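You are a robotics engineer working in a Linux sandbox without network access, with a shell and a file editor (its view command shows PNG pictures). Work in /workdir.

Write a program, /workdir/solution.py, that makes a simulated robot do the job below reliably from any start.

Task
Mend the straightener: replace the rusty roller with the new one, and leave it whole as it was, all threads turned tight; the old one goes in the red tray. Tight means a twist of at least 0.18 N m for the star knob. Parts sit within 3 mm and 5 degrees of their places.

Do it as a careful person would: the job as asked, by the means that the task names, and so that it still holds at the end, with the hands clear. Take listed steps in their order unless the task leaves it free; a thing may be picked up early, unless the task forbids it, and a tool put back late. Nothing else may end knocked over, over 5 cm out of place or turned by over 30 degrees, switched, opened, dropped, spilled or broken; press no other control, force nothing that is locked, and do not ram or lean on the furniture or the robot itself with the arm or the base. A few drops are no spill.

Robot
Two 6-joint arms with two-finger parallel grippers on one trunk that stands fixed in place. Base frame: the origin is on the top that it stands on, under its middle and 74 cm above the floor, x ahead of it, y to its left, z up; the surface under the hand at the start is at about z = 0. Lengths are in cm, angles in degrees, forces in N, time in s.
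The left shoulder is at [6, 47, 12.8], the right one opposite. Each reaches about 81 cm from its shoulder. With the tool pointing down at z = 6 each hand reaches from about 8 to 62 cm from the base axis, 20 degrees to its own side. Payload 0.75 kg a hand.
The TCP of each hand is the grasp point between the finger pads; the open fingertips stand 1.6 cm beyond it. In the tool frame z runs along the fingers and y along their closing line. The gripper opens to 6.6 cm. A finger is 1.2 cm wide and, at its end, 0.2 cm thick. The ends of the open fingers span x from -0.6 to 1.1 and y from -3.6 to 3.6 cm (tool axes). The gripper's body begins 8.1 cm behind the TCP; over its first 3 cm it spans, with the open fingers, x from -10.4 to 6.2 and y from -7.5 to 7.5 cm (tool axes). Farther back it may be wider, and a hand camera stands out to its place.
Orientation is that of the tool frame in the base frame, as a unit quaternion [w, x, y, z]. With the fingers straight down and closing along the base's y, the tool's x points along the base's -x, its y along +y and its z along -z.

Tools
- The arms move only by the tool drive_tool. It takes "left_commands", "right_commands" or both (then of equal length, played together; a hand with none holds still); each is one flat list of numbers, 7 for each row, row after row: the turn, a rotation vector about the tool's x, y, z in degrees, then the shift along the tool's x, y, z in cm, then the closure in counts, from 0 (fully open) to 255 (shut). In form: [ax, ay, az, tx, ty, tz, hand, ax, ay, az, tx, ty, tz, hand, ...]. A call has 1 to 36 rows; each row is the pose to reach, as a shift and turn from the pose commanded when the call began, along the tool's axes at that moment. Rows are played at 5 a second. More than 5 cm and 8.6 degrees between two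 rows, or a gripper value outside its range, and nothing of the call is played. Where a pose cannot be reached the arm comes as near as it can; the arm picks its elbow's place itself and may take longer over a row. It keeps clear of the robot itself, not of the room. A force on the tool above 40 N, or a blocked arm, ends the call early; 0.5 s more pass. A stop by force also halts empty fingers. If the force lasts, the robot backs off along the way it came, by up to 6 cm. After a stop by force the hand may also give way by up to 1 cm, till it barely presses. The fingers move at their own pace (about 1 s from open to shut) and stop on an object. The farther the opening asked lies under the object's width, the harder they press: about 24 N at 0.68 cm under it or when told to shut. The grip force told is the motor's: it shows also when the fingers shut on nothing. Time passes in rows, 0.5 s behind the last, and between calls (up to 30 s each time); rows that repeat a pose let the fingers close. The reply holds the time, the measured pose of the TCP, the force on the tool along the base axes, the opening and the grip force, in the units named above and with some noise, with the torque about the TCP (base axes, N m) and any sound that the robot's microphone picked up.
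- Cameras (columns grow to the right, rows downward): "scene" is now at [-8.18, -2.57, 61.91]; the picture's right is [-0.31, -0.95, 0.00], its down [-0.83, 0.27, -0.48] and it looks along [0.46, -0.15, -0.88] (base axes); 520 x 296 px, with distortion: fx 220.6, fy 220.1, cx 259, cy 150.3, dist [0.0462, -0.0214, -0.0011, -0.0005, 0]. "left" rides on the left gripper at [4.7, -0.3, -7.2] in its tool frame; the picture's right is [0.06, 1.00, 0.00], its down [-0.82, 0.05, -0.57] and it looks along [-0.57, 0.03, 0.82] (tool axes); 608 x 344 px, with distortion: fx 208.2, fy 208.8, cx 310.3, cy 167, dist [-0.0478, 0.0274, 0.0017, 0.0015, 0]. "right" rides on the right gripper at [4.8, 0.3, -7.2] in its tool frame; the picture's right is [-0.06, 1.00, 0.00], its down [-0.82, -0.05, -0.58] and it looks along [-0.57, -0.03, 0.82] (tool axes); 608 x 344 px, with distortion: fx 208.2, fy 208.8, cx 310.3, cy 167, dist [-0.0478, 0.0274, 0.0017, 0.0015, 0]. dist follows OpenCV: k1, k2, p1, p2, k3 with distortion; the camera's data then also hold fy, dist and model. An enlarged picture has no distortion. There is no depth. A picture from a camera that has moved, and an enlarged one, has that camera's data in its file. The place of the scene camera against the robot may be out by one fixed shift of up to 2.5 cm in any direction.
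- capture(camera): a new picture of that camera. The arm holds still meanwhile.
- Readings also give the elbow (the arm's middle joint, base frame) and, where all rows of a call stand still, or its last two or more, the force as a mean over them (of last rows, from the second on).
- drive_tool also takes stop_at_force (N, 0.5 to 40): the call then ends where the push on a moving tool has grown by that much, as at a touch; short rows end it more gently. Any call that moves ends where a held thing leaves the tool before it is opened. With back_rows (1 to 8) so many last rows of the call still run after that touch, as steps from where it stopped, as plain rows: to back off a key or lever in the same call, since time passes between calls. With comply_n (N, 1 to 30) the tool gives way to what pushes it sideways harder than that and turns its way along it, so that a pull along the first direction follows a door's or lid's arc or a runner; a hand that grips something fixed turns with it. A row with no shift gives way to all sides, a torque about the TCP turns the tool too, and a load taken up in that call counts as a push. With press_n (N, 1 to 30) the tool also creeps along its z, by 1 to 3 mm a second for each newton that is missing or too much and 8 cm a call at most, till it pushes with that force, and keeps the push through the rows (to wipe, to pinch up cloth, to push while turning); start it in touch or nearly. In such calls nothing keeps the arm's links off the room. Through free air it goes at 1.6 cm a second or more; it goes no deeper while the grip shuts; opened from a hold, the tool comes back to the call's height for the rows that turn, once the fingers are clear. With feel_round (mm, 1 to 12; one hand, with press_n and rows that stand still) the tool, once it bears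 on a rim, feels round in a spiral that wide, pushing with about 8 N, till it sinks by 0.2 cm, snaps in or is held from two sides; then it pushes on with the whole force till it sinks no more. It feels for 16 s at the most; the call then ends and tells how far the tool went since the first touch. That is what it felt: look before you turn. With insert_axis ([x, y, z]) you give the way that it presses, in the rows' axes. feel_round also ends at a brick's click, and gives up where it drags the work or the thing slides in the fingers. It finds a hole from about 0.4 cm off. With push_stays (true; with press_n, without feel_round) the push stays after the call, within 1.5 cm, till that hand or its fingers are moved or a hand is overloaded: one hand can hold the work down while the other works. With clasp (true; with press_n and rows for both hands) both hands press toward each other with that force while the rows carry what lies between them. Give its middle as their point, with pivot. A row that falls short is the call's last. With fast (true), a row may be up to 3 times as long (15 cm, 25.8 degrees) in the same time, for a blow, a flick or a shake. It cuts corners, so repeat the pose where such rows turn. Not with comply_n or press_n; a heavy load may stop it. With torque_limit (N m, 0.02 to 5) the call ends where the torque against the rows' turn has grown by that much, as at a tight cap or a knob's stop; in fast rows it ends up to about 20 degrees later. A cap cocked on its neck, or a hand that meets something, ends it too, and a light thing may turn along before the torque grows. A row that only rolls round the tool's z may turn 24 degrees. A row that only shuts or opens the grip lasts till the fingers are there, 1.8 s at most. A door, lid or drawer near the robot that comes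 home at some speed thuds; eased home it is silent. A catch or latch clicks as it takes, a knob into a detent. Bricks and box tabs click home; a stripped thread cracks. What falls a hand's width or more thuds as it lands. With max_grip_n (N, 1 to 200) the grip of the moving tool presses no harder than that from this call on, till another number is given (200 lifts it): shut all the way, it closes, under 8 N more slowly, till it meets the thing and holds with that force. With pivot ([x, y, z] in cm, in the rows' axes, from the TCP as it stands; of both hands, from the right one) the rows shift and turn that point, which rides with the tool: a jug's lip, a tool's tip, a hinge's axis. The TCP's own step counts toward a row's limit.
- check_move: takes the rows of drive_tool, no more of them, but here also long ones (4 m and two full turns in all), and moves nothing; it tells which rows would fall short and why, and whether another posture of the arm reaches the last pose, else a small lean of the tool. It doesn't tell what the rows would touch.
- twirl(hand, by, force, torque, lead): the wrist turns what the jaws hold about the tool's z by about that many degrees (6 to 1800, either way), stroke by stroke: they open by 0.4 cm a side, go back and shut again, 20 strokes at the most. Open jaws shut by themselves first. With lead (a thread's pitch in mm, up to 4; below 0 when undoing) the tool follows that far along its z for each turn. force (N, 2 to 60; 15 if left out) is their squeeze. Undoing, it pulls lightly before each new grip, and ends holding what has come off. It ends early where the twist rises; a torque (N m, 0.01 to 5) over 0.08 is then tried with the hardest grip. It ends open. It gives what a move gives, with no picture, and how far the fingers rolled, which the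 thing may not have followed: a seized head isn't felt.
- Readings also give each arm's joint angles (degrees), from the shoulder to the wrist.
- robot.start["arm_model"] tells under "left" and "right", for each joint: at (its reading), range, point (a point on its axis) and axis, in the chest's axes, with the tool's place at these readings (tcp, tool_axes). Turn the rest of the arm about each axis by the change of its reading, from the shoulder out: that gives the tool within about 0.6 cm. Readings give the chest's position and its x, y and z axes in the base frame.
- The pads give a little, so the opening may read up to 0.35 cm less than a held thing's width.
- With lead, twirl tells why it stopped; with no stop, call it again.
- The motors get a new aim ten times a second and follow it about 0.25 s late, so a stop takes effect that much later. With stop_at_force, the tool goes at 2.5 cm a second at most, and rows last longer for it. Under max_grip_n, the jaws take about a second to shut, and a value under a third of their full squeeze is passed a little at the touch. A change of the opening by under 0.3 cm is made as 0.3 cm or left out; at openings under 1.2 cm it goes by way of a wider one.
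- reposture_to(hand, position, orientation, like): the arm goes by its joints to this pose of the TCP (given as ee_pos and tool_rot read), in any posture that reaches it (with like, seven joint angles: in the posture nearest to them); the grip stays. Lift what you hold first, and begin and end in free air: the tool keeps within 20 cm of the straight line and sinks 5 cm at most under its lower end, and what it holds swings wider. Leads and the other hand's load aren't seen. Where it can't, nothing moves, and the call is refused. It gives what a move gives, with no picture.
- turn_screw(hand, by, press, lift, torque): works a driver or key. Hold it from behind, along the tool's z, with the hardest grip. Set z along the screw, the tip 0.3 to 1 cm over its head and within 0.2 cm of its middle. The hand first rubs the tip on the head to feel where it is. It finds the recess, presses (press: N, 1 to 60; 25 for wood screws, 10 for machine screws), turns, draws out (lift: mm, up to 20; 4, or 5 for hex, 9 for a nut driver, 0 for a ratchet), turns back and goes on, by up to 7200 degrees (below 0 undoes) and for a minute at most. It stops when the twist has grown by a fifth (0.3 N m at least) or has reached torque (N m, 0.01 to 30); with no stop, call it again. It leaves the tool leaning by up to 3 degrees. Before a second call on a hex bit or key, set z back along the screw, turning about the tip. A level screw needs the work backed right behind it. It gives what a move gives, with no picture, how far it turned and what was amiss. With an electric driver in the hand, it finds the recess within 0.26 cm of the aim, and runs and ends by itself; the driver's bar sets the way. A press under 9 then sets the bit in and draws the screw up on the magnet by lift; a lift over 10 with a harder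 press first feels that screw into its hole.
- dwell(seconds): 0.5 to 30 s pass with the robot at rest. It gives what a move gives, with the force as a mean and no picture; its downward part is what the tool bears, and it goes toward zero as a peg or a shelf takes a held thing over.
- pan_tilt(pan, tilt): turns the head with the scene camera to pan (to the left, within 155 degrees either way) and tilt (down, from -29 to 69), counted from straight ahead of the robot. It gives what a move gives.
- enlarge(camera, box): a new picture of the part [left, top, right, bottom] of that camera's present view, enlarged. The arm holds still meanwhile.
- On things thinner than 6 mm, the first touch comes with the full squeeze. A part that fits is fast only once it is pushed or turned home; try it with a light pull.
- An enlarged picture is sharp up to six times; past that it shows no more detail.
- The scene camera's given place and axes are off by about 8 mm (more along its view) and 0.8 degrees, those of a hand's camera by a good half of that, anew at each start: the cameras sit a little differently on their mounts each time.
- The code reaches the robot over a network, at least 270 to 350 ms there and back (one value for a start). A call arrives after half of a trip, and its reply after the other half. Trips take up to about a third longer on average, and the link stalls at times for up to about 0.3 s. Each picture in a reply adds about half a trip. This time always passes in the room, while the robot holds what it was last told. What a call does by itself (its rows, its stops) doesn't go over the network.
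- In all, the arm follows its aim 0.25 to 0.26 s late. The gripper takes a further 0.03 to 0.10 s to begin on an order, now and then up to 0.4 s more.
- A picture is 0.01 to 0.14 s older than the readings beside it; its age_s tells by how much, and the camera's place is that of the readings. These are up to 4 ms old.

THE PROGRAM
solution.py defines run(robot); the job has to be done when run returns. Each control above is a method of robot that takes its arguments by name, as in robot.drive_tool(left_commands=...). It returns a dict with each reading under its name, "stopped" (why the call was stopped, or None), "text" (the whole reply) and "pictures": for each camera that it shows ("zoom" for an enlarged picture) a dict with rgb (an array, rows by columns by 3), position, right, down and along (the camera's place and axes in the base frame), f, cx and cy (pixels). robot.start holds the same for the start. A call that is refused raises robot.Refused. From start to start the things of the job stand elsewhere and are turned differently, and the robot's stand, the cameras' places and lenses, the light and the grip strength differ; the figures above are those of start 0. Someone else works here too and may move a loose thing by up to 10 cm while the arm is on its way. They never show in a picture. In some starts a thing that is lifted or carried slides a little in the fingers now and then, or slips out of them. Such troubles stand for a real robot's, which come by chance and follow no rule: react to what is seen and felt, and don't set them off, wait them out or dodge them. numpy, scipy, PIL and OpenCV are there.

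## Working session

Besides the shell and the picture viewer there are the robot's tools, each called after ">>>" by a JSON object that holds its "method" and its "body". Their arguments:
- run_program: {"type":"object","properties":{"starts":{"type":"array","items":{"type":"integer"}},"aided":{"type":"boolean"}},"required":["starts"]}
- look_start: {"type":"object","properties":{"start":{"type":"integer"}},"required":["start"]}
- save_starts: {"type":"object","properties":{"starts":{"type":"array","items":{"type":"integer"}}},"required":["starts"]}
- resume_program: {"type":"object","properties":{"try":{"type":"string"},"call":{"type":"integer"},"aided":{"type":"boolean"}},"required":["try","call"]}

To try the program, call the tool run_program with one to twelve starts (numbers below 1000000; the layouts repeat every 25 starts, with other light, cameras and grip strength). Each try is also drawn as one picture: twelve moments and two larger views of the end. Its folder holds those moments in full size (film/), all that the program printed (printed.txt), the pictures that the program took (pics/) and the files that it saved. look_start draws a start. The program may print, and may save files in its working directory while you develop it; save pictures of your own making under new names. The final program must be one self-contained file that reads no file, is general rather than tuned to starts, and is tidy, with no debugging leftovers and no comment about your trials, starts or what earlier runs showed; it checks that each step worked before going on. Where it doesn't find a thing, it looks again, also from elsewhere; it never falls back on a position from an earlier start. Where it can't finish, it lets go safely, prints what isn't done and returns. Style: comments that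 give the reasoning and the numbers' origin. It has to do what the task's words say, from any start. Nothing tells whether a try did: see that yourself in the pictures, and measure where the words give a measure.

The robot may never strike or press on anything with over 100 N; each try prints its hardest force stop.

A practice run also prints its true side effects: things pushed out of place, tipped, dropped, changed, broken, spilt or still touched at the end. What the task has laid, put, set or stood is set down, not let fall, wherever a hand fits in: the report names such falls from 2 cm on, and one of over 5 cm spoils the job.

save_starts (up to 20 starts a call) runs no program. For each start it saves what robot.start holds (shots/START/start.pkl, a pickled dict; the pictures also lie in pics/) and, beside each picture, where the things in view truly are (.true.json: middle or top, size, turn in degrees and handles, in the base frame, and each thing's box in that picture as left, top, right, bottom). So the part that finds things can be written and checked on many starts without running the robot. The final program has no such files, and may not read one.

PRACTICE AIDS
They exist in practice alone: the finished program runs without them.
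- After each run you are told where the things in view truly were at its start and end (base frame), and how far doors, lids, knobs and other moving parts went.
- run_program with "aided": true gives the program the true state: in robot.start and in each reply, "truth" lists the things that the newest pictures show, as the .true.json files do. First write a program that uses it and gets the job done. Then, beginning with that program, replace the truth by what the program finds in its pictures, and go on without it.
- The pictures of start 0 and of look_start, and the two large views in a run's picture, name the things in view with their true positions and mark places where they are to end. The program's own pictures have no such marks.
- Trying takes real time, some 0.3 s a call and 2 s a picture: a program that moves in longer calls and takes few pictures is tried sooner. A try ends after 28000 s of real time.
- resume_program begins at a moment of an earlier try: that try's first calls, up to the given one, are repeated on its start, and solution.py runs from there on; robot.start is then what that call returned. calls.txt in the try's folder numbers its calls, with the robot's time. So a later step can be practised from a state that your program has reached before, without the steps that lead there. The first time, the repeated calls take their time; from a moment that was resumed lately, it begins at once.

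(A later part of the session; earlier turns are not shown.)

```bash
cd /workdir; cat src/e_bench.py
```

```text
# ---------------------------------------------------------------- the bench

class Thing:
    """Something that stands loose. place is its frame; yaws are the turns at which it looks
    different; step is the cell size for searching it, and share how much of its outline must fit."""

    def __init__(self, name, model, yaws, step, share=0.5):
        self.name, self.model, self.yaws, self.step, self.share = name, model, yaws, step, share
        self.corners = np.vstack([solid.corners for _, solid in model.solids])
        self.radius = np.linalg.norm(self.corners[:, :2], axis=1).max()
        self.place = None


class Part(Thing):
    """A thing that is handled.

    The fingers take it so that the point pinch of the tool's frame lies on its axis at
    pinch_height; they then read width. seat is its frame in the straightener, and it comes off its
    pin when raised by travel. held is its frame in the tool's while it is carried.
    """

    def __init__(self, name, model, yaws, step, pinch, pinch_height, width, opening, headings=range(0, 360, 15)):
        super().__init__(name, model, yaws, step)
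        self.pinch, self.pinch_height, self.headings = np.array(pinch), pinch_height, headings
        self.width, self.opening = width, opening
        self.seat, self.travel, self.held = None, 0.0, None

    def belongs(self, pin, height, pin_top):
        self.seat, self.travel = pose((*pin, height)), pin_top - height
        return self

    def grasp(self, place, heading, slant=0):
        """The tool's pose for taking it; slant leans the hand about the fingers' closing line."""
        return (place @ pointing_down(self.pinch_height * UP, heading)
                @ pose(turn=rot([0, slant, 0])) @ pose(-self.pinch))


# The pads' middle lies 0.3 cm toward the camera from the TCP, and that is where parts are taken,
# but for the knobs, which have to be on the wrist's axis. The fingertips end 0.22 cm or more above
# what a part stands on.

def new_knob(name, stud):
    return Part(name, knob_model(), range(0, 60, 10), 0.2, (0, 0, 0.7), 1.5, 3.32, 4.8).belongs(stud, KNOB_SEAT, STUD_TOP)


def new_plate():
    return Part("bridge plate", plate_model(), range(0, 360, 4), 0.5, (0.35, 0, 0.7), 1.75, 1.36, 3.4,
                (90, 270)).belongs((0, 0), PLATE_SEAT, STUD_TOP)


def new_collar():
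    return Part("collar", collar_model(), [0], 0.14, (0.3, 0, 1.2), 0.62, 1.99, 3.4)


def new_roller(name, rusty):
    return Part(name, roller_model(rusty), [0], 0.18, (0.3, 0, 0.7), 1.25, 3.95, 5.4)


class Bench:
    """What is known to stand where, and the room that this leaves for a hand."""

    def __init__(self, arms):
        self.stand = stand_model([arm.chain.shoulder for arm in arms])
        self.straightener, self.open_axle = None, None
        self.leaflet = Thing("leaflet", leaflet_model(), range(-60, 61, 2), 0.7, 0.4)
        self.tray = Thing("red tray", tray_model(), range(-90, 90, 6), 0.5, 0.15)  # its label breaks the outline
        self.knobs = [new_knob(name, stud) for name, stud in zip(("first star knob", "second star knob"), STUDS)]
        self.plate, self.collar = new_plate(), new_collar()
        self.rusty, self.spare = new_roller("rusty roller", True), new_roller("new roller", False)
        self.things = [self.leaflet, self.tray, *self.knobs, self.plate, self.collar, self.rusty, self.spare]

    def shift(self, by):
        self.straightener = by @ self.straightener
        for thing in self.things:
            if thing.place is not None:
                thing.place = by @ thing.place

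    def seat(self, part):
        return self.straightener @ part.seat

    def seated(self, part, slack=0.3):
        """Whether a part is on its pin and down. The task allows 0.3 cm and 5 degrees."""
        if part.place is None or part.seat is None:
            return False
        offset = inverse(self.seat(part)) @ part.place
        return length(offset[:3, 3]) < slack and lean(offset) < 5 and (
            part is not self.plate or abs(bearing(offset[:3, 0])) < 5 and lean(offset) < 1.6)

    def in_tray(self, part):
        x, y, z = carry(inverse(self.tray.place), part.place[:3, 3])
        return abs(x) < 4.5 and abs(y) < 5.5 and z < 2.5

    def model(self, without=None):
        """The straightener as it now is. A seated plate counts to it, for its long, sharp edges."""
        return straightener_model(without is not self.plate and self.seated(self.plate), self.open_axle)

    def loose(self, without=None):
        """Models and frames of the things that the straightener's model does not cover."""
        return [(thing.model, thing.place) for thing in self.things
                if thing.place is not None and thing is not without
                and not (thing is self.plate and self.seated(thing))]

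    def bodies(self, without=None):
        return [(self.model(without), self.straightener), (self.stand, np.eye(4))] + self.loose(without)

    def distance(self, points, without=None):
        return min(model.distance(frame, points) for model, frame in self.bodies(without))

    def room(self, tool, opening, load=None, without=None):
        """The least gap around a hand. Fingers and load are placed by sight and may pass 0.7 cm
        closer than the body, whose shape is known only roughly."""
        body, tips = carry(tool, HAND_BODY), Fingers(opening).points()
        if load:
            outline = np.c_[load.model.edges[0].places, np.zeros(len(load.model.edges[0].places))]
            tips = np.vstack([tips, carry(load.held, np.vstack([load.corners, outline]))])
        return min(self.distance(body, without), self.distance(carry(tool, tips), without) + 0.7)

    def best_pose(self, arm, poses, opening, without, lift):
        """Of tool poses that the arm reaches, also when lifted, the one that is most upright,
        faces outward and has room; None if there is none."""
        def awkwardness(tool):
            return (180 - lean(tool)) / 6 + abs(wrap(heading_of(tool) - arm.outward(tool))) / 70

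        best, lowest = None, np.inf
        for tool in sorted(poses, key=awkwardness):
            if awkwardness(tool) >= lowest:
                break
            room = min(self.room(frame, opening, None, without) for frame in (tool, raised(tool, lift)))
            cost = awkwardness(tool) + 2.5 * max(0, 3 - room)
            if room > 0.3 and cost < lowest and arm.reaches(tool) and arm.reaches(raised(tool, lift)):
                best, lowest = tool, cost
        return best

    def route(self, arm, goal, opening):
        """Poses that lead to goal as low as there is room: directly, by a bend to either side, or
        with the arm drawn in. The ends rise straight up, where there is always more room."""
        start = arm.tool()
        line = arm.between(start, goal, 1.5)
        middle = line[(len(line) - 1) // 2]
        side = rot_z(bearing(goal[:2, 3] - start[:2, 3]))[:, 1]
        bends = [[]] + [[shifted(middle, by * side)] for by in (-3, 3, -7, 7)]
        bends += [[pose(arm.place_at(arm.outward(end), 26, middle[2, 3]), end[:3, :3])] for end in (start, goal)]
        best, widest = [goal], -np.inf
        for height in np.arange(min(start[2, 3], goal[2, 3]), 32, 1.2):
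            first, last = (raised(end, np.clip(height - end[2, 3], 0, 10)) for end in (start, goal))
            for bend in bends:
                stops = [first] + [raised(stop, max(0, height - stop[2, 3])) for stop in bend] + [last]
                room = np.inf
                for frame in (frame for leg in zip(stops, stops[1:]) for frame in arm.between(*leg, 1.5)):
                    room = min(room, self.room(frame, opening, arm.load))
                    if room <= widest:
                        break
                if room > widest and all(arm.reaches(stop) for stop in stops[1:]):
                    best, widest = stops + [goal], room
                    if room > 1.7:
                        return best
        return best

    def free_places(self, arm, part):
        """Places where the part could stand on the bench within easy reach, the nearest first.

        The bench surely extends from the arms' feet to the leaflet. A gap of 3 cm around the part
        lets the fingers in.
        """
        here = arm.tool() @ part.held
        turns = (0, -25, 25, -50, 50, -90, 90) if part is self.plate else (0,)
        places = [pose((x, y, 0), rot_z(bearing(here[:3, 0]) + turn))
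                  for x in np.arange(-2, 41, 2) for y in np.arange(-56, 57, 2) for turn in turns]
        places.sort(key=lambda place: length(place[:2, 3] - here[:2, 3]) + length(rot_vector(place[:3, :3] @ here[:3, :3].T)) / 8)
        outline = np.c_[part.model.edges[0].places, np.full(len(part.model.edges[0].places), 0.5)]
        gap = 1.8 if part is self.plate else 3
        for place in places:
            points = carry(place, outline)
            if 20 < arm.span(place) < 48 and points[:, 0].min() > -5 and self.distance(points) > gap:
                yield place
```

```bash
cd /workdir; cat src/f_sight.py src/g_hands.py
```

```text
# ---------------------------------------------------------------- finding things

class Sight:
    """Keeps the bench's record true to what the cameras show."""

    HEAD_POSES = [(0, 64), (-35, 60), (35, 60), (0, 40)]  # the first takes in all between the arms

    def __init__(self, bench, head):
        self.bench, self.head = bench, head

    def covers(self, eye, bodies):
        to_camera = inverse(eye.camera())
        return eye.covers() + [(model, to_camera @ frame) for model, frame in bodies]

    def find_straightener(self):
        """Find the straightener with the scene camera, whose own place is then reckoned from it."""
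        model, head = straightener_model(), self.head
        freedom = [0.6, 0.6, 3, 1.5, 1.5, 2]  # the camera is off by 0.8 degrees and up to 2.5 cm
        for pan, tilt in self.HEAD_POSES:
            head.turn(pan, tilt)
            view, camera = head.look(), head.camera()
            for guess in search(view, camera, model, np.array([20.0, 0, 0]), 36, range(0, 360, 4), 0.6):
                fit = fit_model([view], model, inverse(camera) @ guess, 2, freedom)
                if fit.share > 0.5 and model.has_colour(view, fit.frame):
                    fit = fit_model([view, head.look_at(fit.frame[:3, 3], 13)], model, fit.frame, 0.5, freedom)
                    seen = levelled(camera @ fit.frame)
                    self.bench.straightener = raised(seen, -seen[2, 3])
                    head.learn(self.bench.straightener @ inverse(fit.frame))
                    return view
        raise Trouble("the straightener is not to be seen")

    def orient(self, arm, view, without=None, afresh=False):
        """Learn the arm's true pose from the straightener in its picture; tells whether it showed.

        From one pose to the next the readings' error changes by a degree and a few millimetres.
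        Afresh it may be 6 degrees, and the scene camera's 2.5 cm come on top.
        """
        bench = self.bench
        model = bench.model(without)
        covers = self.covers(arm, bench.bodies(without)[1:] + ([(without.model, without.place)] if without else []))
        places, reach, freedom = [bench.straightener], 2.5, [1, 1, 1, 0.4, 0.4, 0.4]
        if afresh:
            yaws = bearing(bench.straightener[:3, 0]) + np.arange(-10, 11, 2)
            places += search(view, arm.camera(), model, bench.straightener[:3, 3], 7, yaws, 0.4, arm.covers())
            reach, freedom = 7, [3, 3, 3, 1.5, 1.5, 1.5]
        fit = max((fit_model([view], model, inverse(arm.camera()) @ place, reach, freedom,
                             pose(carry(inverse(place), arm.tool()[:3, 3])), covers) for place in places),
                  key=lambda fit: fit.count)
        if fit.count > 100 and fit.share > 0.52:
            arm.learn(bench.straightener @ inverse(fit.frame))
            return True
        return False

    def recognises(self, eye, thing, view, fit, covers):
        """Whether a fit shows enough of the thing, in its colour, and not inside something else."""
        body = carry(eye.camera() @ fit.frame, thing.model.tint.points) - 0.3 * UP
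        return (fit.share > thing.share and fit.count > 20 and thing.model.has_colour(view, fit.frame, covers)
                and self.bench.distance(body, thing) > -0.1)

    def guesses(self, eye, thing, view, covers, radius, heights):
        """Frames at which to try the thing: near its last known place, then all around."""
        if thing.place is None:
            centre, radius = self.bench.straightener[:2, 3], 45
        else:
            centre = thing.place[:2, 3]
            yield from search(view, eye.camera(), thing.model, thing.place[:3, 3], 1.2, thing.yaws, thing.step, covers, 1)
        for height in heights:
            yield from search(view, eye.camera(), thing.model, np.r_[centre, height], radius, thing.yaws, thing.step, covers)

    def spot(self, eye, thing, view, radius=14, heights=(0,)):
        """Look for a thing in a picture and note its place; tells whether it was found."""
        covers = self.covers(eye, self.bench.bodies(thing))
        # From afar the size of a thing says little about its height, and its outline about its tilt.
        freedom = [0.3, 0.3, 4, 1, 1, 0.2] if eye is self.head else [3, 3, 4, 1, 1, 0.6]
        for guess in self.guesses(eye, thing, view, covers, radius, heights):
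            guess = inverse(eye.camera()) @ guess
            reach = np.degrees(2.5 * thing.step / length(guess[:3, 3]))
            fit = fit_model([view], thing.model, guess, reach, freedom, covers=covers)
            if thing.radius < 3 and fit.share > 0.35 and thing.model.has_colour(view, fit.frame, covers):
                close = eye.look_at(carry(fit.frame, UP), thing.radius + 1)
                fit = fit_model([close], thing.model, fit.frame, reach / 2, freedom, covers=covers)
            if self.recognises(eye, thing, view, fit, covers):
                thing.place = eye.camera() @ fit.frame
                return True
        return False

    def inspect(self, arm, view=None):
        """Measure how the part sits in the fingers. It can slide and swing between the pads, but
        they keep it centred and square across."""
        part = arm.load
        to_camera = inverse(arm.mount)
        if part.radius < 3:
            view = arm.look_at(carry(to_camera @ part.held, UP), part.radius + 0.9)
        view = view or arm.look()
        knob = part in self.bench.knobs  # a knob's lobes may stand anyhow
        best = None
        for slide in ((0, 0, 0), (0, 0, 0.5), (0.5, 0, 0), (-0.5, 0, 0), (0, 0, 1), (0, 0, -0.5)):
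            for yaw in part.yaws if knob else [0]:
                held = pose(slide) @ turned(part.held, yaw)
                fit = fit_model([view], part.model, to_camera @ held, 4, [1, 8, 10 if knob else 2, 0.5, 0.2, 0.5],
                                inverse(held) @ pose(part.pinch), [arm.fingers()])
                if best is None or fit.count > best.count:
                    best = fit
            if best.share > 0.7:
                break
        if best.share < 0.45:
            return False
        part.held = arm.mount @ best.frame
        return True

    def find_rusty(self, eye, view):
        """With the plate off, note on which axle the reddest roller sits, with its collar."""
        bench = self.bench

        def greenness(axle):
            frame = inverse(eye.camera()) @ bench.straightener @ pose((*axle, ROLLER_SEAT))
            return np.nan_to_num(bench.rusty.model.colour(view, frame, self.covers(eye, bench.bodies())))

        axle = min(AXLES, key=greenness)
        if greenness(axle) > bench.rusty.model.tint.high:
            return False
        bench.open_axle = axle
        for part, height in ((bench.rusty, ROLLER_SEAT), (bench.spare, ROLLER_SEAT), (bench.collar, COLLAR_SEAT)):
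            part.belongs(axle, height, AXLE_TOP)
        bench.rusty.place, bench.collar.place = bench.seat(bench.rusty), bench.seat(bench.collar)
        return True


# ---------------------------------------------------------------- handling parts

class Hands:
    """Takes parts up and puts them down, one arm at a time while the other rests."""

    HOVER = 5.0  # the hand looks from this far above a grasp; it also lifts a roller off its axle

    def __init__(self, bench, sight, arms):
        self.bench, self.sight, self.arms = bench, sight, arms
        self.oriented = set()

    def nearest(self, *frames):
        return min(self.arms, key=lambda arm: max(arm.span(frame) for frame in frames))

    def travel(self, arm, goal, opening=None):
        for other in self.arms:
            if other is not arm and length(other.tool()[:3, 3] - other.rest[:3, 3]) > 6:
                self.follow(other, other.rest)
        self.follow(arm, goal, opening)

    def follow(self, arm, goal, opening=None):
        if opening:
            arm.set_opening(opening)
        if not arm.move(*self.bench.route(arm, goal, max(opening or 0, arm.reading("grip_width")))):
            raise Mishap("the hand met something on its way")

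    def viewpoint(self, arm, frame, height, headings=range(0, 360, 30)):
        """A tool pose from which the camera looks down on a place, or None."""
        poses = [pointing_down(np.r_[frame[:2, 3], height], heading) @ pose(turn=rot([0, slant, 0]))
                 for heading in headings for slant in (0, -15, -30, 15)]
        return self.bench.best_pose(arm, poses, arm.FULL_OPENING, None, 0)

    def acquaint(self, arm):
        """Before an arm's first work: find its camera's mount, and its error against the straightener."""
        if arm in self.oriented:
            return
        bench, calibrated = self.bench, arm.calibrate()
        stud = min((bench.seat(knob) for knob in bench.knobs), key=arm.span)
        inward = bearing(bench.straightener[:2, 3] - stud[:2, 3])
        for height, turn in ((16, 0), (20, 20), (14, -20), (24, 0)):
            self.travel(arm, pointing_down(np.r_[stud[:2, 3], height], inward + turn))
            calibrated = calibrated or arm.calibrate()
            if calibrated and self.sight.orient(arm, arm.look(), afresh=True):
                break
        else:
            raise Trouble(f"the {arm.name} hand's camera does not make out the straightener")
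        if not self.oriented:
            # The arm knows where it is better than the scene camera does, so all is moved to suit it.
            shift = pose(np.r_[arm.read_tool()[:2, 3] - arm.tool()[:2, 3], 0])
            bench.shift(shift)
            for eye in (arm, self.sight.head):
                eye.learn(shift @ eye.camera())
        self.oriented.add(arm)

    def glance(self, arm, thing, heights=(0,)):
        view = arm.look()
        self.sight.orient(arm, view, thing)
        return self.sight.spot(arm, thing, view, heights=heights)

    def locate(self, arm, thing):
        """Find a thing near where it was: from where the hand is, from higher up and from other
        sides, and then with the scene camera. A fallen part may lie on the straightener."""
        heights = (0, BASE_TOP, COLLAR_SEAT, KNOB_SEAT) if isinstance(thing, Part) else (0,)
        if self.glance(arm, thing, heights):
            return
        outward = arm.outward(thing.place)
        for turn in (0, 110, -110):
            goal = self.viewpoint(arm, thing.place, 17, outward + turn + np.array([0, -25, 25]))
            if goal is not None:
                self.travel(arm, goal)
                if self.glance(arm, thing, heights):
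                    return
        self.travel(arm, arm.rest)
        self.survey(thing, heights)

    def survey(self, thing, heights=(0,)):
        head = self.sight.head
        for pan, tilt in self.sight.HEAD_POSES:
            head.turn(pan, tilt)
            wide = head.look()
            centre = self.bench.straightener if thing.place is None else thing.place
            close = head.look_at(carry(inverse(head.camera()), centre[:3, 3]), 18)
            if self.sight.spot(head, thing, close, 18, heights) or self.sight.spot(head, thing, wide, 45):
                return
        raise Trouble(f"the {thing.name} is not to be found")

    def stance(self, part):
        """The frame by which a part is grasped: level, and for a round one with no turn."""
        place = self.bench.seat(part) if self.bench.seated(part) else part.place
        return levelled(place) if part is self.bench.plate else pose(place[:3, 3])

    def surround(self, arm, part):
        """Bring the open fingers around a part, following it if it has been moved."""
        headings = part.headings
        if part is self.bench.plate:  # it cannot be turned round in the hand, and has to go back on
            headings = [heading for heading in headings if arm.reaches(part.grasp(self.bench.seat(part), heading))]
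        for _ in range(5):
            stance = self.stance(part)
            slants = (0,) if part in self.bench.knobs and self.bench.seated(part) else (0, -10, 10, -20, 20, -30, 30)
            grasp = self.bench.best_pose(arm, [part.grasp(stance, heading, slant) for heading in headings
                                               for slant in slants], part.opening, part, self.HOVER)
            if grasp is None:
                raise Trouble(f"the hand does not get at the {part.name}")
            self.travel(arm, raised(grasp, self.HOVER), part.opening)
            self.locate(arm, part)
            grasp = self.stance(part) @ inverse(stance) @ grasp
            miss = arm.miss(raised(grasp, self.HOVER))
            if length(miss[3:]) < 1.6 and length(miss[:3]) < 8:
                if not arm.move(raised(grasp, 3), grasp, stride=1.2, stop_at_force=25):
                    raise Mishap("the fingers met something")
                arm.settle(grasp, part.pinch, yaw=0.6 if part is self.bench.plate else 3)
                return grasp
        raise Mishap(f"the {part.name} does not stay where it was seen")

    def clasp(self, arm, part):
        arm.grip(0)
        if not arm.holds(part):
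            raise Mishap(f"the fingers missed the {part.name}")

    def lift(self, arm, part):
        """Raise a clasped part straight up, off its pin if it is on one."""
        part.held = inverse(arm.tool()) @ part.place
        height = (part.travel if self.bench.seated(part, 1.2) else 0) + 1.5
        arm.load, part.place = part, None
        if not arm.move(raised(arm.tool(), height), stride=0.6):
            raise Mishap(f"the {part.name} sticks")
        self.sight.inspect(arm)

    def placing(self, arm, place, lift):
        """A tool pose that puts the held part at a place; a round part may have any turn there."""
        part = arm.load
        spins = (0,) if part is self.bench.plate else range(0, 360, 15)
        return self.bench.best_pose(arm, [turned(place, spin) @ inverse(part.held) for spin in spins],
                                    part.opening, part, lift)

    def lower(self, arm, goal, beyond):
        """Lower the hand to goal and then by steps up to beyond cm farther, until it is borne.
        Each step that it does not follow adds some 10 N."""
        for depth in np.arange(0, beyond + 0.01, 0.3):
            aim = raised(goal, -depth)
            if not arm.move(aim, stride=0.6, touching=True, stop_at_force=25) or arm.miss(aim)[5] < -0.22:
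                return

    def release(self, arm, part):
        arm.ease()
        part.place = arm.tool() @ part.held
        arm.grip(part.opening)
        arm.move(raised(arm.tool(), self.HOVER), stride=1.5)

    def set_down(self, arm, goal):
        self.travel(arm, raised(goal, 1.5))
        self.lower(arm, raised(goal, 0.2), 1.5)
        self.release(arm, arm.load)

    def park(self, arm):
        """Stand the held part on a free spot of the bench."""
        for place in self.bench.free_places(arm, arm.load):
            goal = self.placing(arm, place, self.HOVER)
            if goal is not None and self.bench.room(goal, arm.load.opening) > 2.8:
                return self.set_down(arm, goal)
        raise Trouble(f"there is no room for the {arm.load.name}")

    def put_in_tray(self, arm):
        tray = self.bench.tray
        for _ in range(4):
            floor = raised(levelled(tray.place), TRAY_FLOOR)
            goal = self.placing(arm, floor, 7)
            if goal is None:
                raise Trouble("the hand does not get into the tray")
            self.travel(arm, raised(goal, 7))
            self.locate(arm, tray)
            if length(tray.place[:2, 3] - floor[:2, 3]) < 1.2:
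                return self.set_down(arm, goal)
        raise Mishap("the tray does not stay where it was seen")

    def line_up(self, arm, goal):
        """Hold the part just above its pin, by sight of both; gives the tool's pose for the seat."""
        part = arm.load
        self.travel(arm, raised(goal, part.travel + 1.5))
        view = arm.look()
        if not self.sight.inspect(arm, view):
            raise Mishap(f"the {part.name} sits askew in the fingers")
        if part is not self.bench.plate:
            self.sight.orient(arm, view)
        seat = self.bench.seat(part)
        if part is not self.bench.plate:
            seat = pose(seat[:3, 3], levelled(arm.tool() @ part.held)[:3, :3])
        return seat @ inverse(part.held)

    def put_on(self, arm):
        """Slide the held part down over its pin."""
        part = arm.load
        goal = self.placing(arm, self.bench.seat(part), self.HOVER)
        if goal is None:
            raise Trouble(f"the hand does not get the {part.name} to its place")
        for _ in range(6):
            goal = self.line_up(arm, goal)
            above = raised(goal, part.travel + 0.3)
            arm.move(above, stride=0.8)
            arm.settle(above, part.held[:3, 3], tilt=0.5, yaw=0.2 if part is self.bench.plate else 3)
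            # 0.55 cm down the pin shows whether it has entered, and costs 20 N if it has not.
            entered = raised(goal, part.travel - 0.55)
            arm.move(entered, stride=0.3, touching=True)
            if arm.miss(entered)[5] > -0.3:
                self.lower(arm, goal, 0.6)
                self.sight.inspect(arm)
                part.place = arm.tool() @ part.held
                if self.bench.seated(part):
                    return self.release(arm, part)
                part.place = None
            arm.move(raised(arm.tool(), above[2, 3] + 1 - arm.tool()[2, 3]), stride=0.6)
        raise Trouble(f"the {part.name} does not go onto its place")

    def recover(self, arm, part):
        """After a mishap: get the hand up, and note where a lost part must have fallen."""
        if arm.load and not arm.holds(part):
            part.place = pose(np.r_[(arm.tool() @ part.held)[:2, 3], 0], levelled(arm.tool() @ part.held)[:3, :3])
            arm.load = None
        if not arm.load:
            arm.grip(max(part.opening, arm.reading("grip_width")))
        arm.move(raised(arm.tool(), max(1, 12 - arm.tool()[2, 3])), stride=1.0)
```

```bash
cd /workdir; cat src/h_job.py; cat devhead.py; cat tmp/dry.py
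```

```text
# ---------------------------------------------------------------- the knobs' threads

class Threads:
    """Turns the knobs in strokes of the wrist, letting go to turn back."""

    PITCH = 0.125  # an M8 thread
    FULL_TURN = 2016  # degrees, for the 0.7 cm by which a stud reaches into its knob
    CLEAR = 4.5  # an opening that clears the lobes

    def __init__(self, bench, sight, hands):
        self.bench, self.sight, self.hands = bench, sight, hands

    def sweep(self, arm, knob):
        """The longest range of headings through which the hand can turn over the knob."""
        seat = pose(self.bench.seat(knob)[:3, 3])
        headings = arm.outward(seat) + np.arange(-150, 151, 15)  # the wrist rolls 175 degrees either way
        clear = [self.bench.room(knob.grasp(seat, heading), knob.opening, None, knob) > 1 for heading in headings]
        run = max((list(group) for free, group in groupby(zip(clear, headings), key=lambda pair: pair[0]) if free),
                  key=len, default=[])
        if len(run) < 5:
            raise Trouble(f"there is no room to turn the {knob.name}")
        return run[0][1], run[-1][1]

    def swing(self, arm, heading):
        outward = arm.outward(arm.tool())
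        arm.roll(heading - outward - wrap(heading_of(arm.tool()) - outward))

    def regrip(self, arm, knob, heading, undone):
        """Take the knob anew at a heading, when it has been undone by so many degrees."""
        arm.grip(self.CLEAR)
        self.swing(arm, heading)
        knob.place = raised(self.bench.seat(knob), self.PITCH * np.clip(undone, 0, self.FULL_TURN) / 360)
        arm.settle(knob.grasp(pose(knob.place[:3, 3]), heading), knob.pinch, across=0.1, height=0.2, tilt=1, yaw=6)
        self.hands.clasp(arm, knob)

    def comes_off(self, arm):
        """Pull lightly. A free knob comes 0.7 cm; on the thread the hand gives 0.2 cm at the most."""
        start = arm.tool()
        arm.move(raised(start, 0.75), touching=True)
        if arm.tool()[2, 3] - start[2, 3] > 0.42:
            return True
        arm.ease()
        return False

    def unscrew(self, arm, knob):
        """With the fingers around the knob, turn it until it is free in them."""
        low, high = self.sweep(arm, knob)
        undone = (knob.place[2, 3] - self.bench.seat(knob)[2, 3]) / self.PITCH * 360
        undone = undone if undone > 700 else 0
        while undone < 2 * self.FULL_TURN:
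            self.regrip(arm, knob, low, undone)
            arm.roll(high - low, self.PITCH * (high - low) / 360)
            undone += high - low
            if undone > self.FULL_TURN - 360 and self.comes_off(arm):
                knob.place = pose(carry(arm.tool(), knob.pinch) - knob.pinch_height * UP)
                return
        raise Trouble(f"the {knob.name} does not come off")

    def screw_on(self, arm):
        knob = arm.load
        low, high = self.sweep(arm, knob)
        seat = self.bench.seat(knob)
        goal = self.hands.placing(arm, seat, self.hands.HOVER)
        for _ in range(5):
            self.hands.line_up(arm, goal)
            self.swing(arm, high)
            start = pose(seat[:3, 3], levelled(arm.tool() @ knob.held)[:3, :3]) @ inverse(knob.held)
            above = raised(start, knob.travel + 0.3)
            arm.move(above, stride=0.8)
            arm.settle(above, knob.held[:3, 3])
            self.hands.lower(arm, raised(start, knob.travel - 0.1), 0.6)
            arm.roll(low - high, -0.1, pace=15)
            if not self.comes_off(arm):
                return self.run_down(arm, knob, low, high)
        raise Trouble(f"the {knob.name} does not take the thread")

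    def run_down(self, arm, knob, low, high):
        raise NotImplementedError


# ---------------------------------------------------------------- the job

class Job:
    def __init__(self, robot):
        link = Link(robot)
        self.arms = [Arm(link, side) for side in ("right", "left")]
        self.bench = Bench(self.arms)
        self.sight = Sight(self.bench, Head(link))
        self.hands = Hands(self.bench, self.sight, self.arms)
        self.threads = Threads(self.bench, self.sight, self.hands)

    def look_around(self):
        bench, sight = self.bench, self.sight
        view = sight.find_straightener()
        for part in (bench.plate, *bench.knobs):
            part.place = bench.seat(part)
        for thing in (bench.leaflet, bench.tray, bench.spare):
            if not sight.spot(sight.head, thing, view):
                self.hands.survey(thing)

    def bring(self, arm, part, put, arrived):
        """Take a part, put it somewhere and look whether it has arrived; after a mishap, again."""
        hands = self.hands
        hands.acquaint(arm)
        for _ in range(6):
            try:
                if not arm.load:
                    hands.surround(arm, part)
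                    if part in self.bench.knobs and self.bench.seated(part, 0.9):
                        self.threads.unscrew(arm, part)
                    else:
                        hands.clasp(arm, part)
                    hands.lift(arm, part)
                put(arm)
            except Mishap as mishap:
                print(f"Trying again: {mishap}.")
                hands.recover(arm, part)
            if not arm.load:
                hands.locate(arm, part)
                if arrived(part):
                    return
        raise Trouble(f"the {part.name} did not get to its place")

    def take_off(self, part):
        self.bring(self.hands.nearest(part.place), part, self.hands.park, lambda part: part.place[2, 3] < 1)

    def put_back(self, part):
        put = self.threads.screw_on if part in self.bench.knobs else self.hands.put_on
        self.bring(self.hands.nearest(part.place, self.bench.seat(part)), part, put, self.bench.seated)

    def find_rusty(self):
        bench = self.bench
        arm = self.hands.nearest(bench.straightener)
        for height in (15, 20, 12):
            self.hands.travel(arm, self.hands.viewpoint(arm, bench.straightener, height), arm.FULL_OPENING)
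            view = arm.look()
            self.sight.orient(arm, view)
            if self.sight.find_rusty(arm, view):
                return
        raise Trouble("no roller looks rusty")

    def discard_rusty(self):
        bench = self.bench
        self.bring(self.hands.nearest(bench.rusty.place, bench.tray.place), bench.rusty, self.hands.put_in_tray, bench.in_tray)

    def steps(self):
        bench = self.bench
        first, second = bench.knobs
        return [("find the things", self.look_around),
                ("take off the second knob", lambda: self.take_off(second)),
                ("take off the first knob", lambda: self.take_off(first)),
                ("take off the bridge plate", lambda: self.take_off(bench.plate)),
                ("find the rusty roller", self.find_rusty),
                ("take off its collar", lambda: self.take_off(bench.collar)),
                ("put the rusty roller in the red tray", self.discard_rusty),
                ("put on the new roller", lambda: self.put_back(bench.spare)),
                ("put back the collar", lambda: self.put_back(bench.collar)),
                ("put back the bridge plate", lambda: self.put_back(bench.plate)),
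                ("screw on the first knob", lambda: self.put_back(first)),
                ("screw on the second knob", lambda: self.put_back(second))]


import pickle as _pk
np.set_printoptions(precision=2,suppress=True,linewidth=170)
_LOG=[]
_call=Link.call
def _logged(self,name,**k):
    o=_call(self,name,**k);_LOG.append((name,k,o));return o
Link.call=_logged
def _dump(robot): _pk.dump((robot.start,_LOG),open('log.pkl','wb'))
def extra(o): return [l for l in o['text'].split('\n') if not l.startswith(('left','right','chest','head','time'))]
def tru(o,name): return [(t.get('centre'),t['yaw'],t.get('tilt')) for t in o.get('truth',[]) if t['name']==name]
exec(open('/workdir/dev.py').read())
import time,copy
class Kin:
    def __init__(s,n):
        s.start=shot(n);s.r={k:v for k,v in s.start.items() if k!='pictures'};s.ch={h:Chain(s.start,h) for h in('left','right')}
        s.T={h:rd_tool(s.start,h) for h in s.ch};s.q={h:s.ch[h].home.copy() for h in s.ch};s.t=0;s.job=None;s.minroom=(9,None);s.block=False
    def drive_tool(s,**k):
        h='left' if 'left_commands' in k else 'right';rows=np.array(k[h+'_commands']).reshape(-1,7);assert len(rows)<=36
        prev=np.eye(4);T0=s.T[h];arm=[a for a in s.job.arms if a.name==h][0]
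        for r in rows:
            P=pose(r[3:6],rot(r[:3]));d=inverse(prev)@P;rv=rot_vector(d[:3,:3])
            assert length(d[:3,3])<=5 and (length(rv)<=8.6 or (length(rv[:2])<.01 and length(rv)<=24)),(d,rv);prev=P
            s.T[h]=T0@P;s.q[h]=s.ch[h].solve(s.T[h],s.q[h]);e=length(s.ch[h].forward(s.q[h])[0][:3,3]-s.T[h][:3,3])
            if e>.1 or (s.q[h]<s.ch[h].limits[:,0]).any() or (s.q[h]>s.ch[h].limits[:,1]).any(): print('   OUT OF REACH',h,s.T[h][:3,3],s.q[h])
            b=s.job.bench
            if b.straightener is not None:
                rm=b.distance(carry(s.T[h],HAND_BODY))
                if rm<s.minroom[0]: s.minroom=(round(rm,2),s.step,s.T[h][:3,3].round(1))
        s.t+=len(rows)*.2+.9;q=Rotation.from_matrix(s.T[h][:3,:3]).as_quat()
        s.r=dict(s.r,stopped=None);s.r[h+'_ee_pos']=s.T[h][:3,3];s.r[h+'_tool_rot']=[q[3],*q[:3]];s.r[h+'_joint angles']=np.insert(s.q[h],2,0)
        w=6.6*(1-rows[-1,6]/255);s.r[h+'_grip_width']=w if w>.1 else s.cur.width
        return s.r
Arm.PLAY=np.zeros(6)+1e-6
def dry(n,move=None):
    R=Kin(n);job=Job(R);R.job=job;b=job.bench;t=truth(n)
    if 'leaflet' not in t: t['leaflet']=dict(centre={14:(44,-7.5),15:(41,1.2),16:(37.3,-2.5)}[n],yaw={14:-5,15:-11,16:-2}[n])
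    def look_around():
        b.straightener=pose((14,t['bridge plate']['centre'][1],0))
        for p in(b.plate,*b.knobs):p.place=b.seat(p)
        b.leaflet.place=pose((*t['leaflet']['centre'][:2],0),rot_z(wrap(t['leaflet']['yaw'],90)));b.tray.place=pose((*t['red tray']['top'][:2],0));b.spare.place=pose((*t['new roller']['centre'][:2],0))
    job.look_around=look_around
    for a in job.arms: a.look=lambda:None;a.calibrate=lambda:True
    job.sight.orient=lambda *a,**k:True;job.sight.inspect=lambda *a,**k:True
    def spot(eye,thing,*a,**k):
        if isinstance(thing,Part) and thing.place[2,3]<0: thing.place=pose((*thing.place[:2,3],0),thing.place[:3,:3])
        if isinstance(thing,Part) and thing.seat is not None and b.seated(thing,1.): thing.place=b.seat(thing)
        return True
    job.sight.spot=spot
    def fr(*a):
        b.open_axle=AXLES[0]
        for part,height in((b.rusty,ROLLER_SEAT),(b.spare,ROLLER_SEAT),(b.collar,COLLAR_SEAT)): part.belongs(AXLES[0],height,AXLE_TOP)
        b.rusty.place,b.collar.place=b.seat(b.rusty),b.seat(b.collar);return True
    job.sight.find_rusty=fr
    H=job.hands;cl=H.clasp;notes=[]
    def clasp(arm,part):
        R.cur=part;cl(arm,part);T=arm.tool()
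        if part not in b.knobs or not b.seated(part,1): notes.append(f'{part.name[:5]}@{part.place[:2,3].round()} h{wrap(heading_of(T)):.0f} s{180-lean(T):.0f}')
    H.clasp=clasp;H.lower=lambda arm,goal,beyond: arm.move(goal,stride=.6)
    st={'n':0}
    def co(arm): return arm.load is None
    job.threads.comes_off=co
    def rd(arm,knob,lo,hi): notes.append(f'sweep{hi-lo:.0f}');arm.grip(4.5);knob.place=b.seat(knob);arm.move(raised(arm.tool(),5))
    job.threads.run_down=rd
    t0=time.time()
    for name,f in job.steps():
        R.step=name;f()
    print(n,f'{R.t:.0f}s cpu{time.time()-t0:.0f}',R.minroom,'|',' '.join(notes))
if __name__=='__main__':
    for n in map(int,sys.argv[1:]): dry(n)
```

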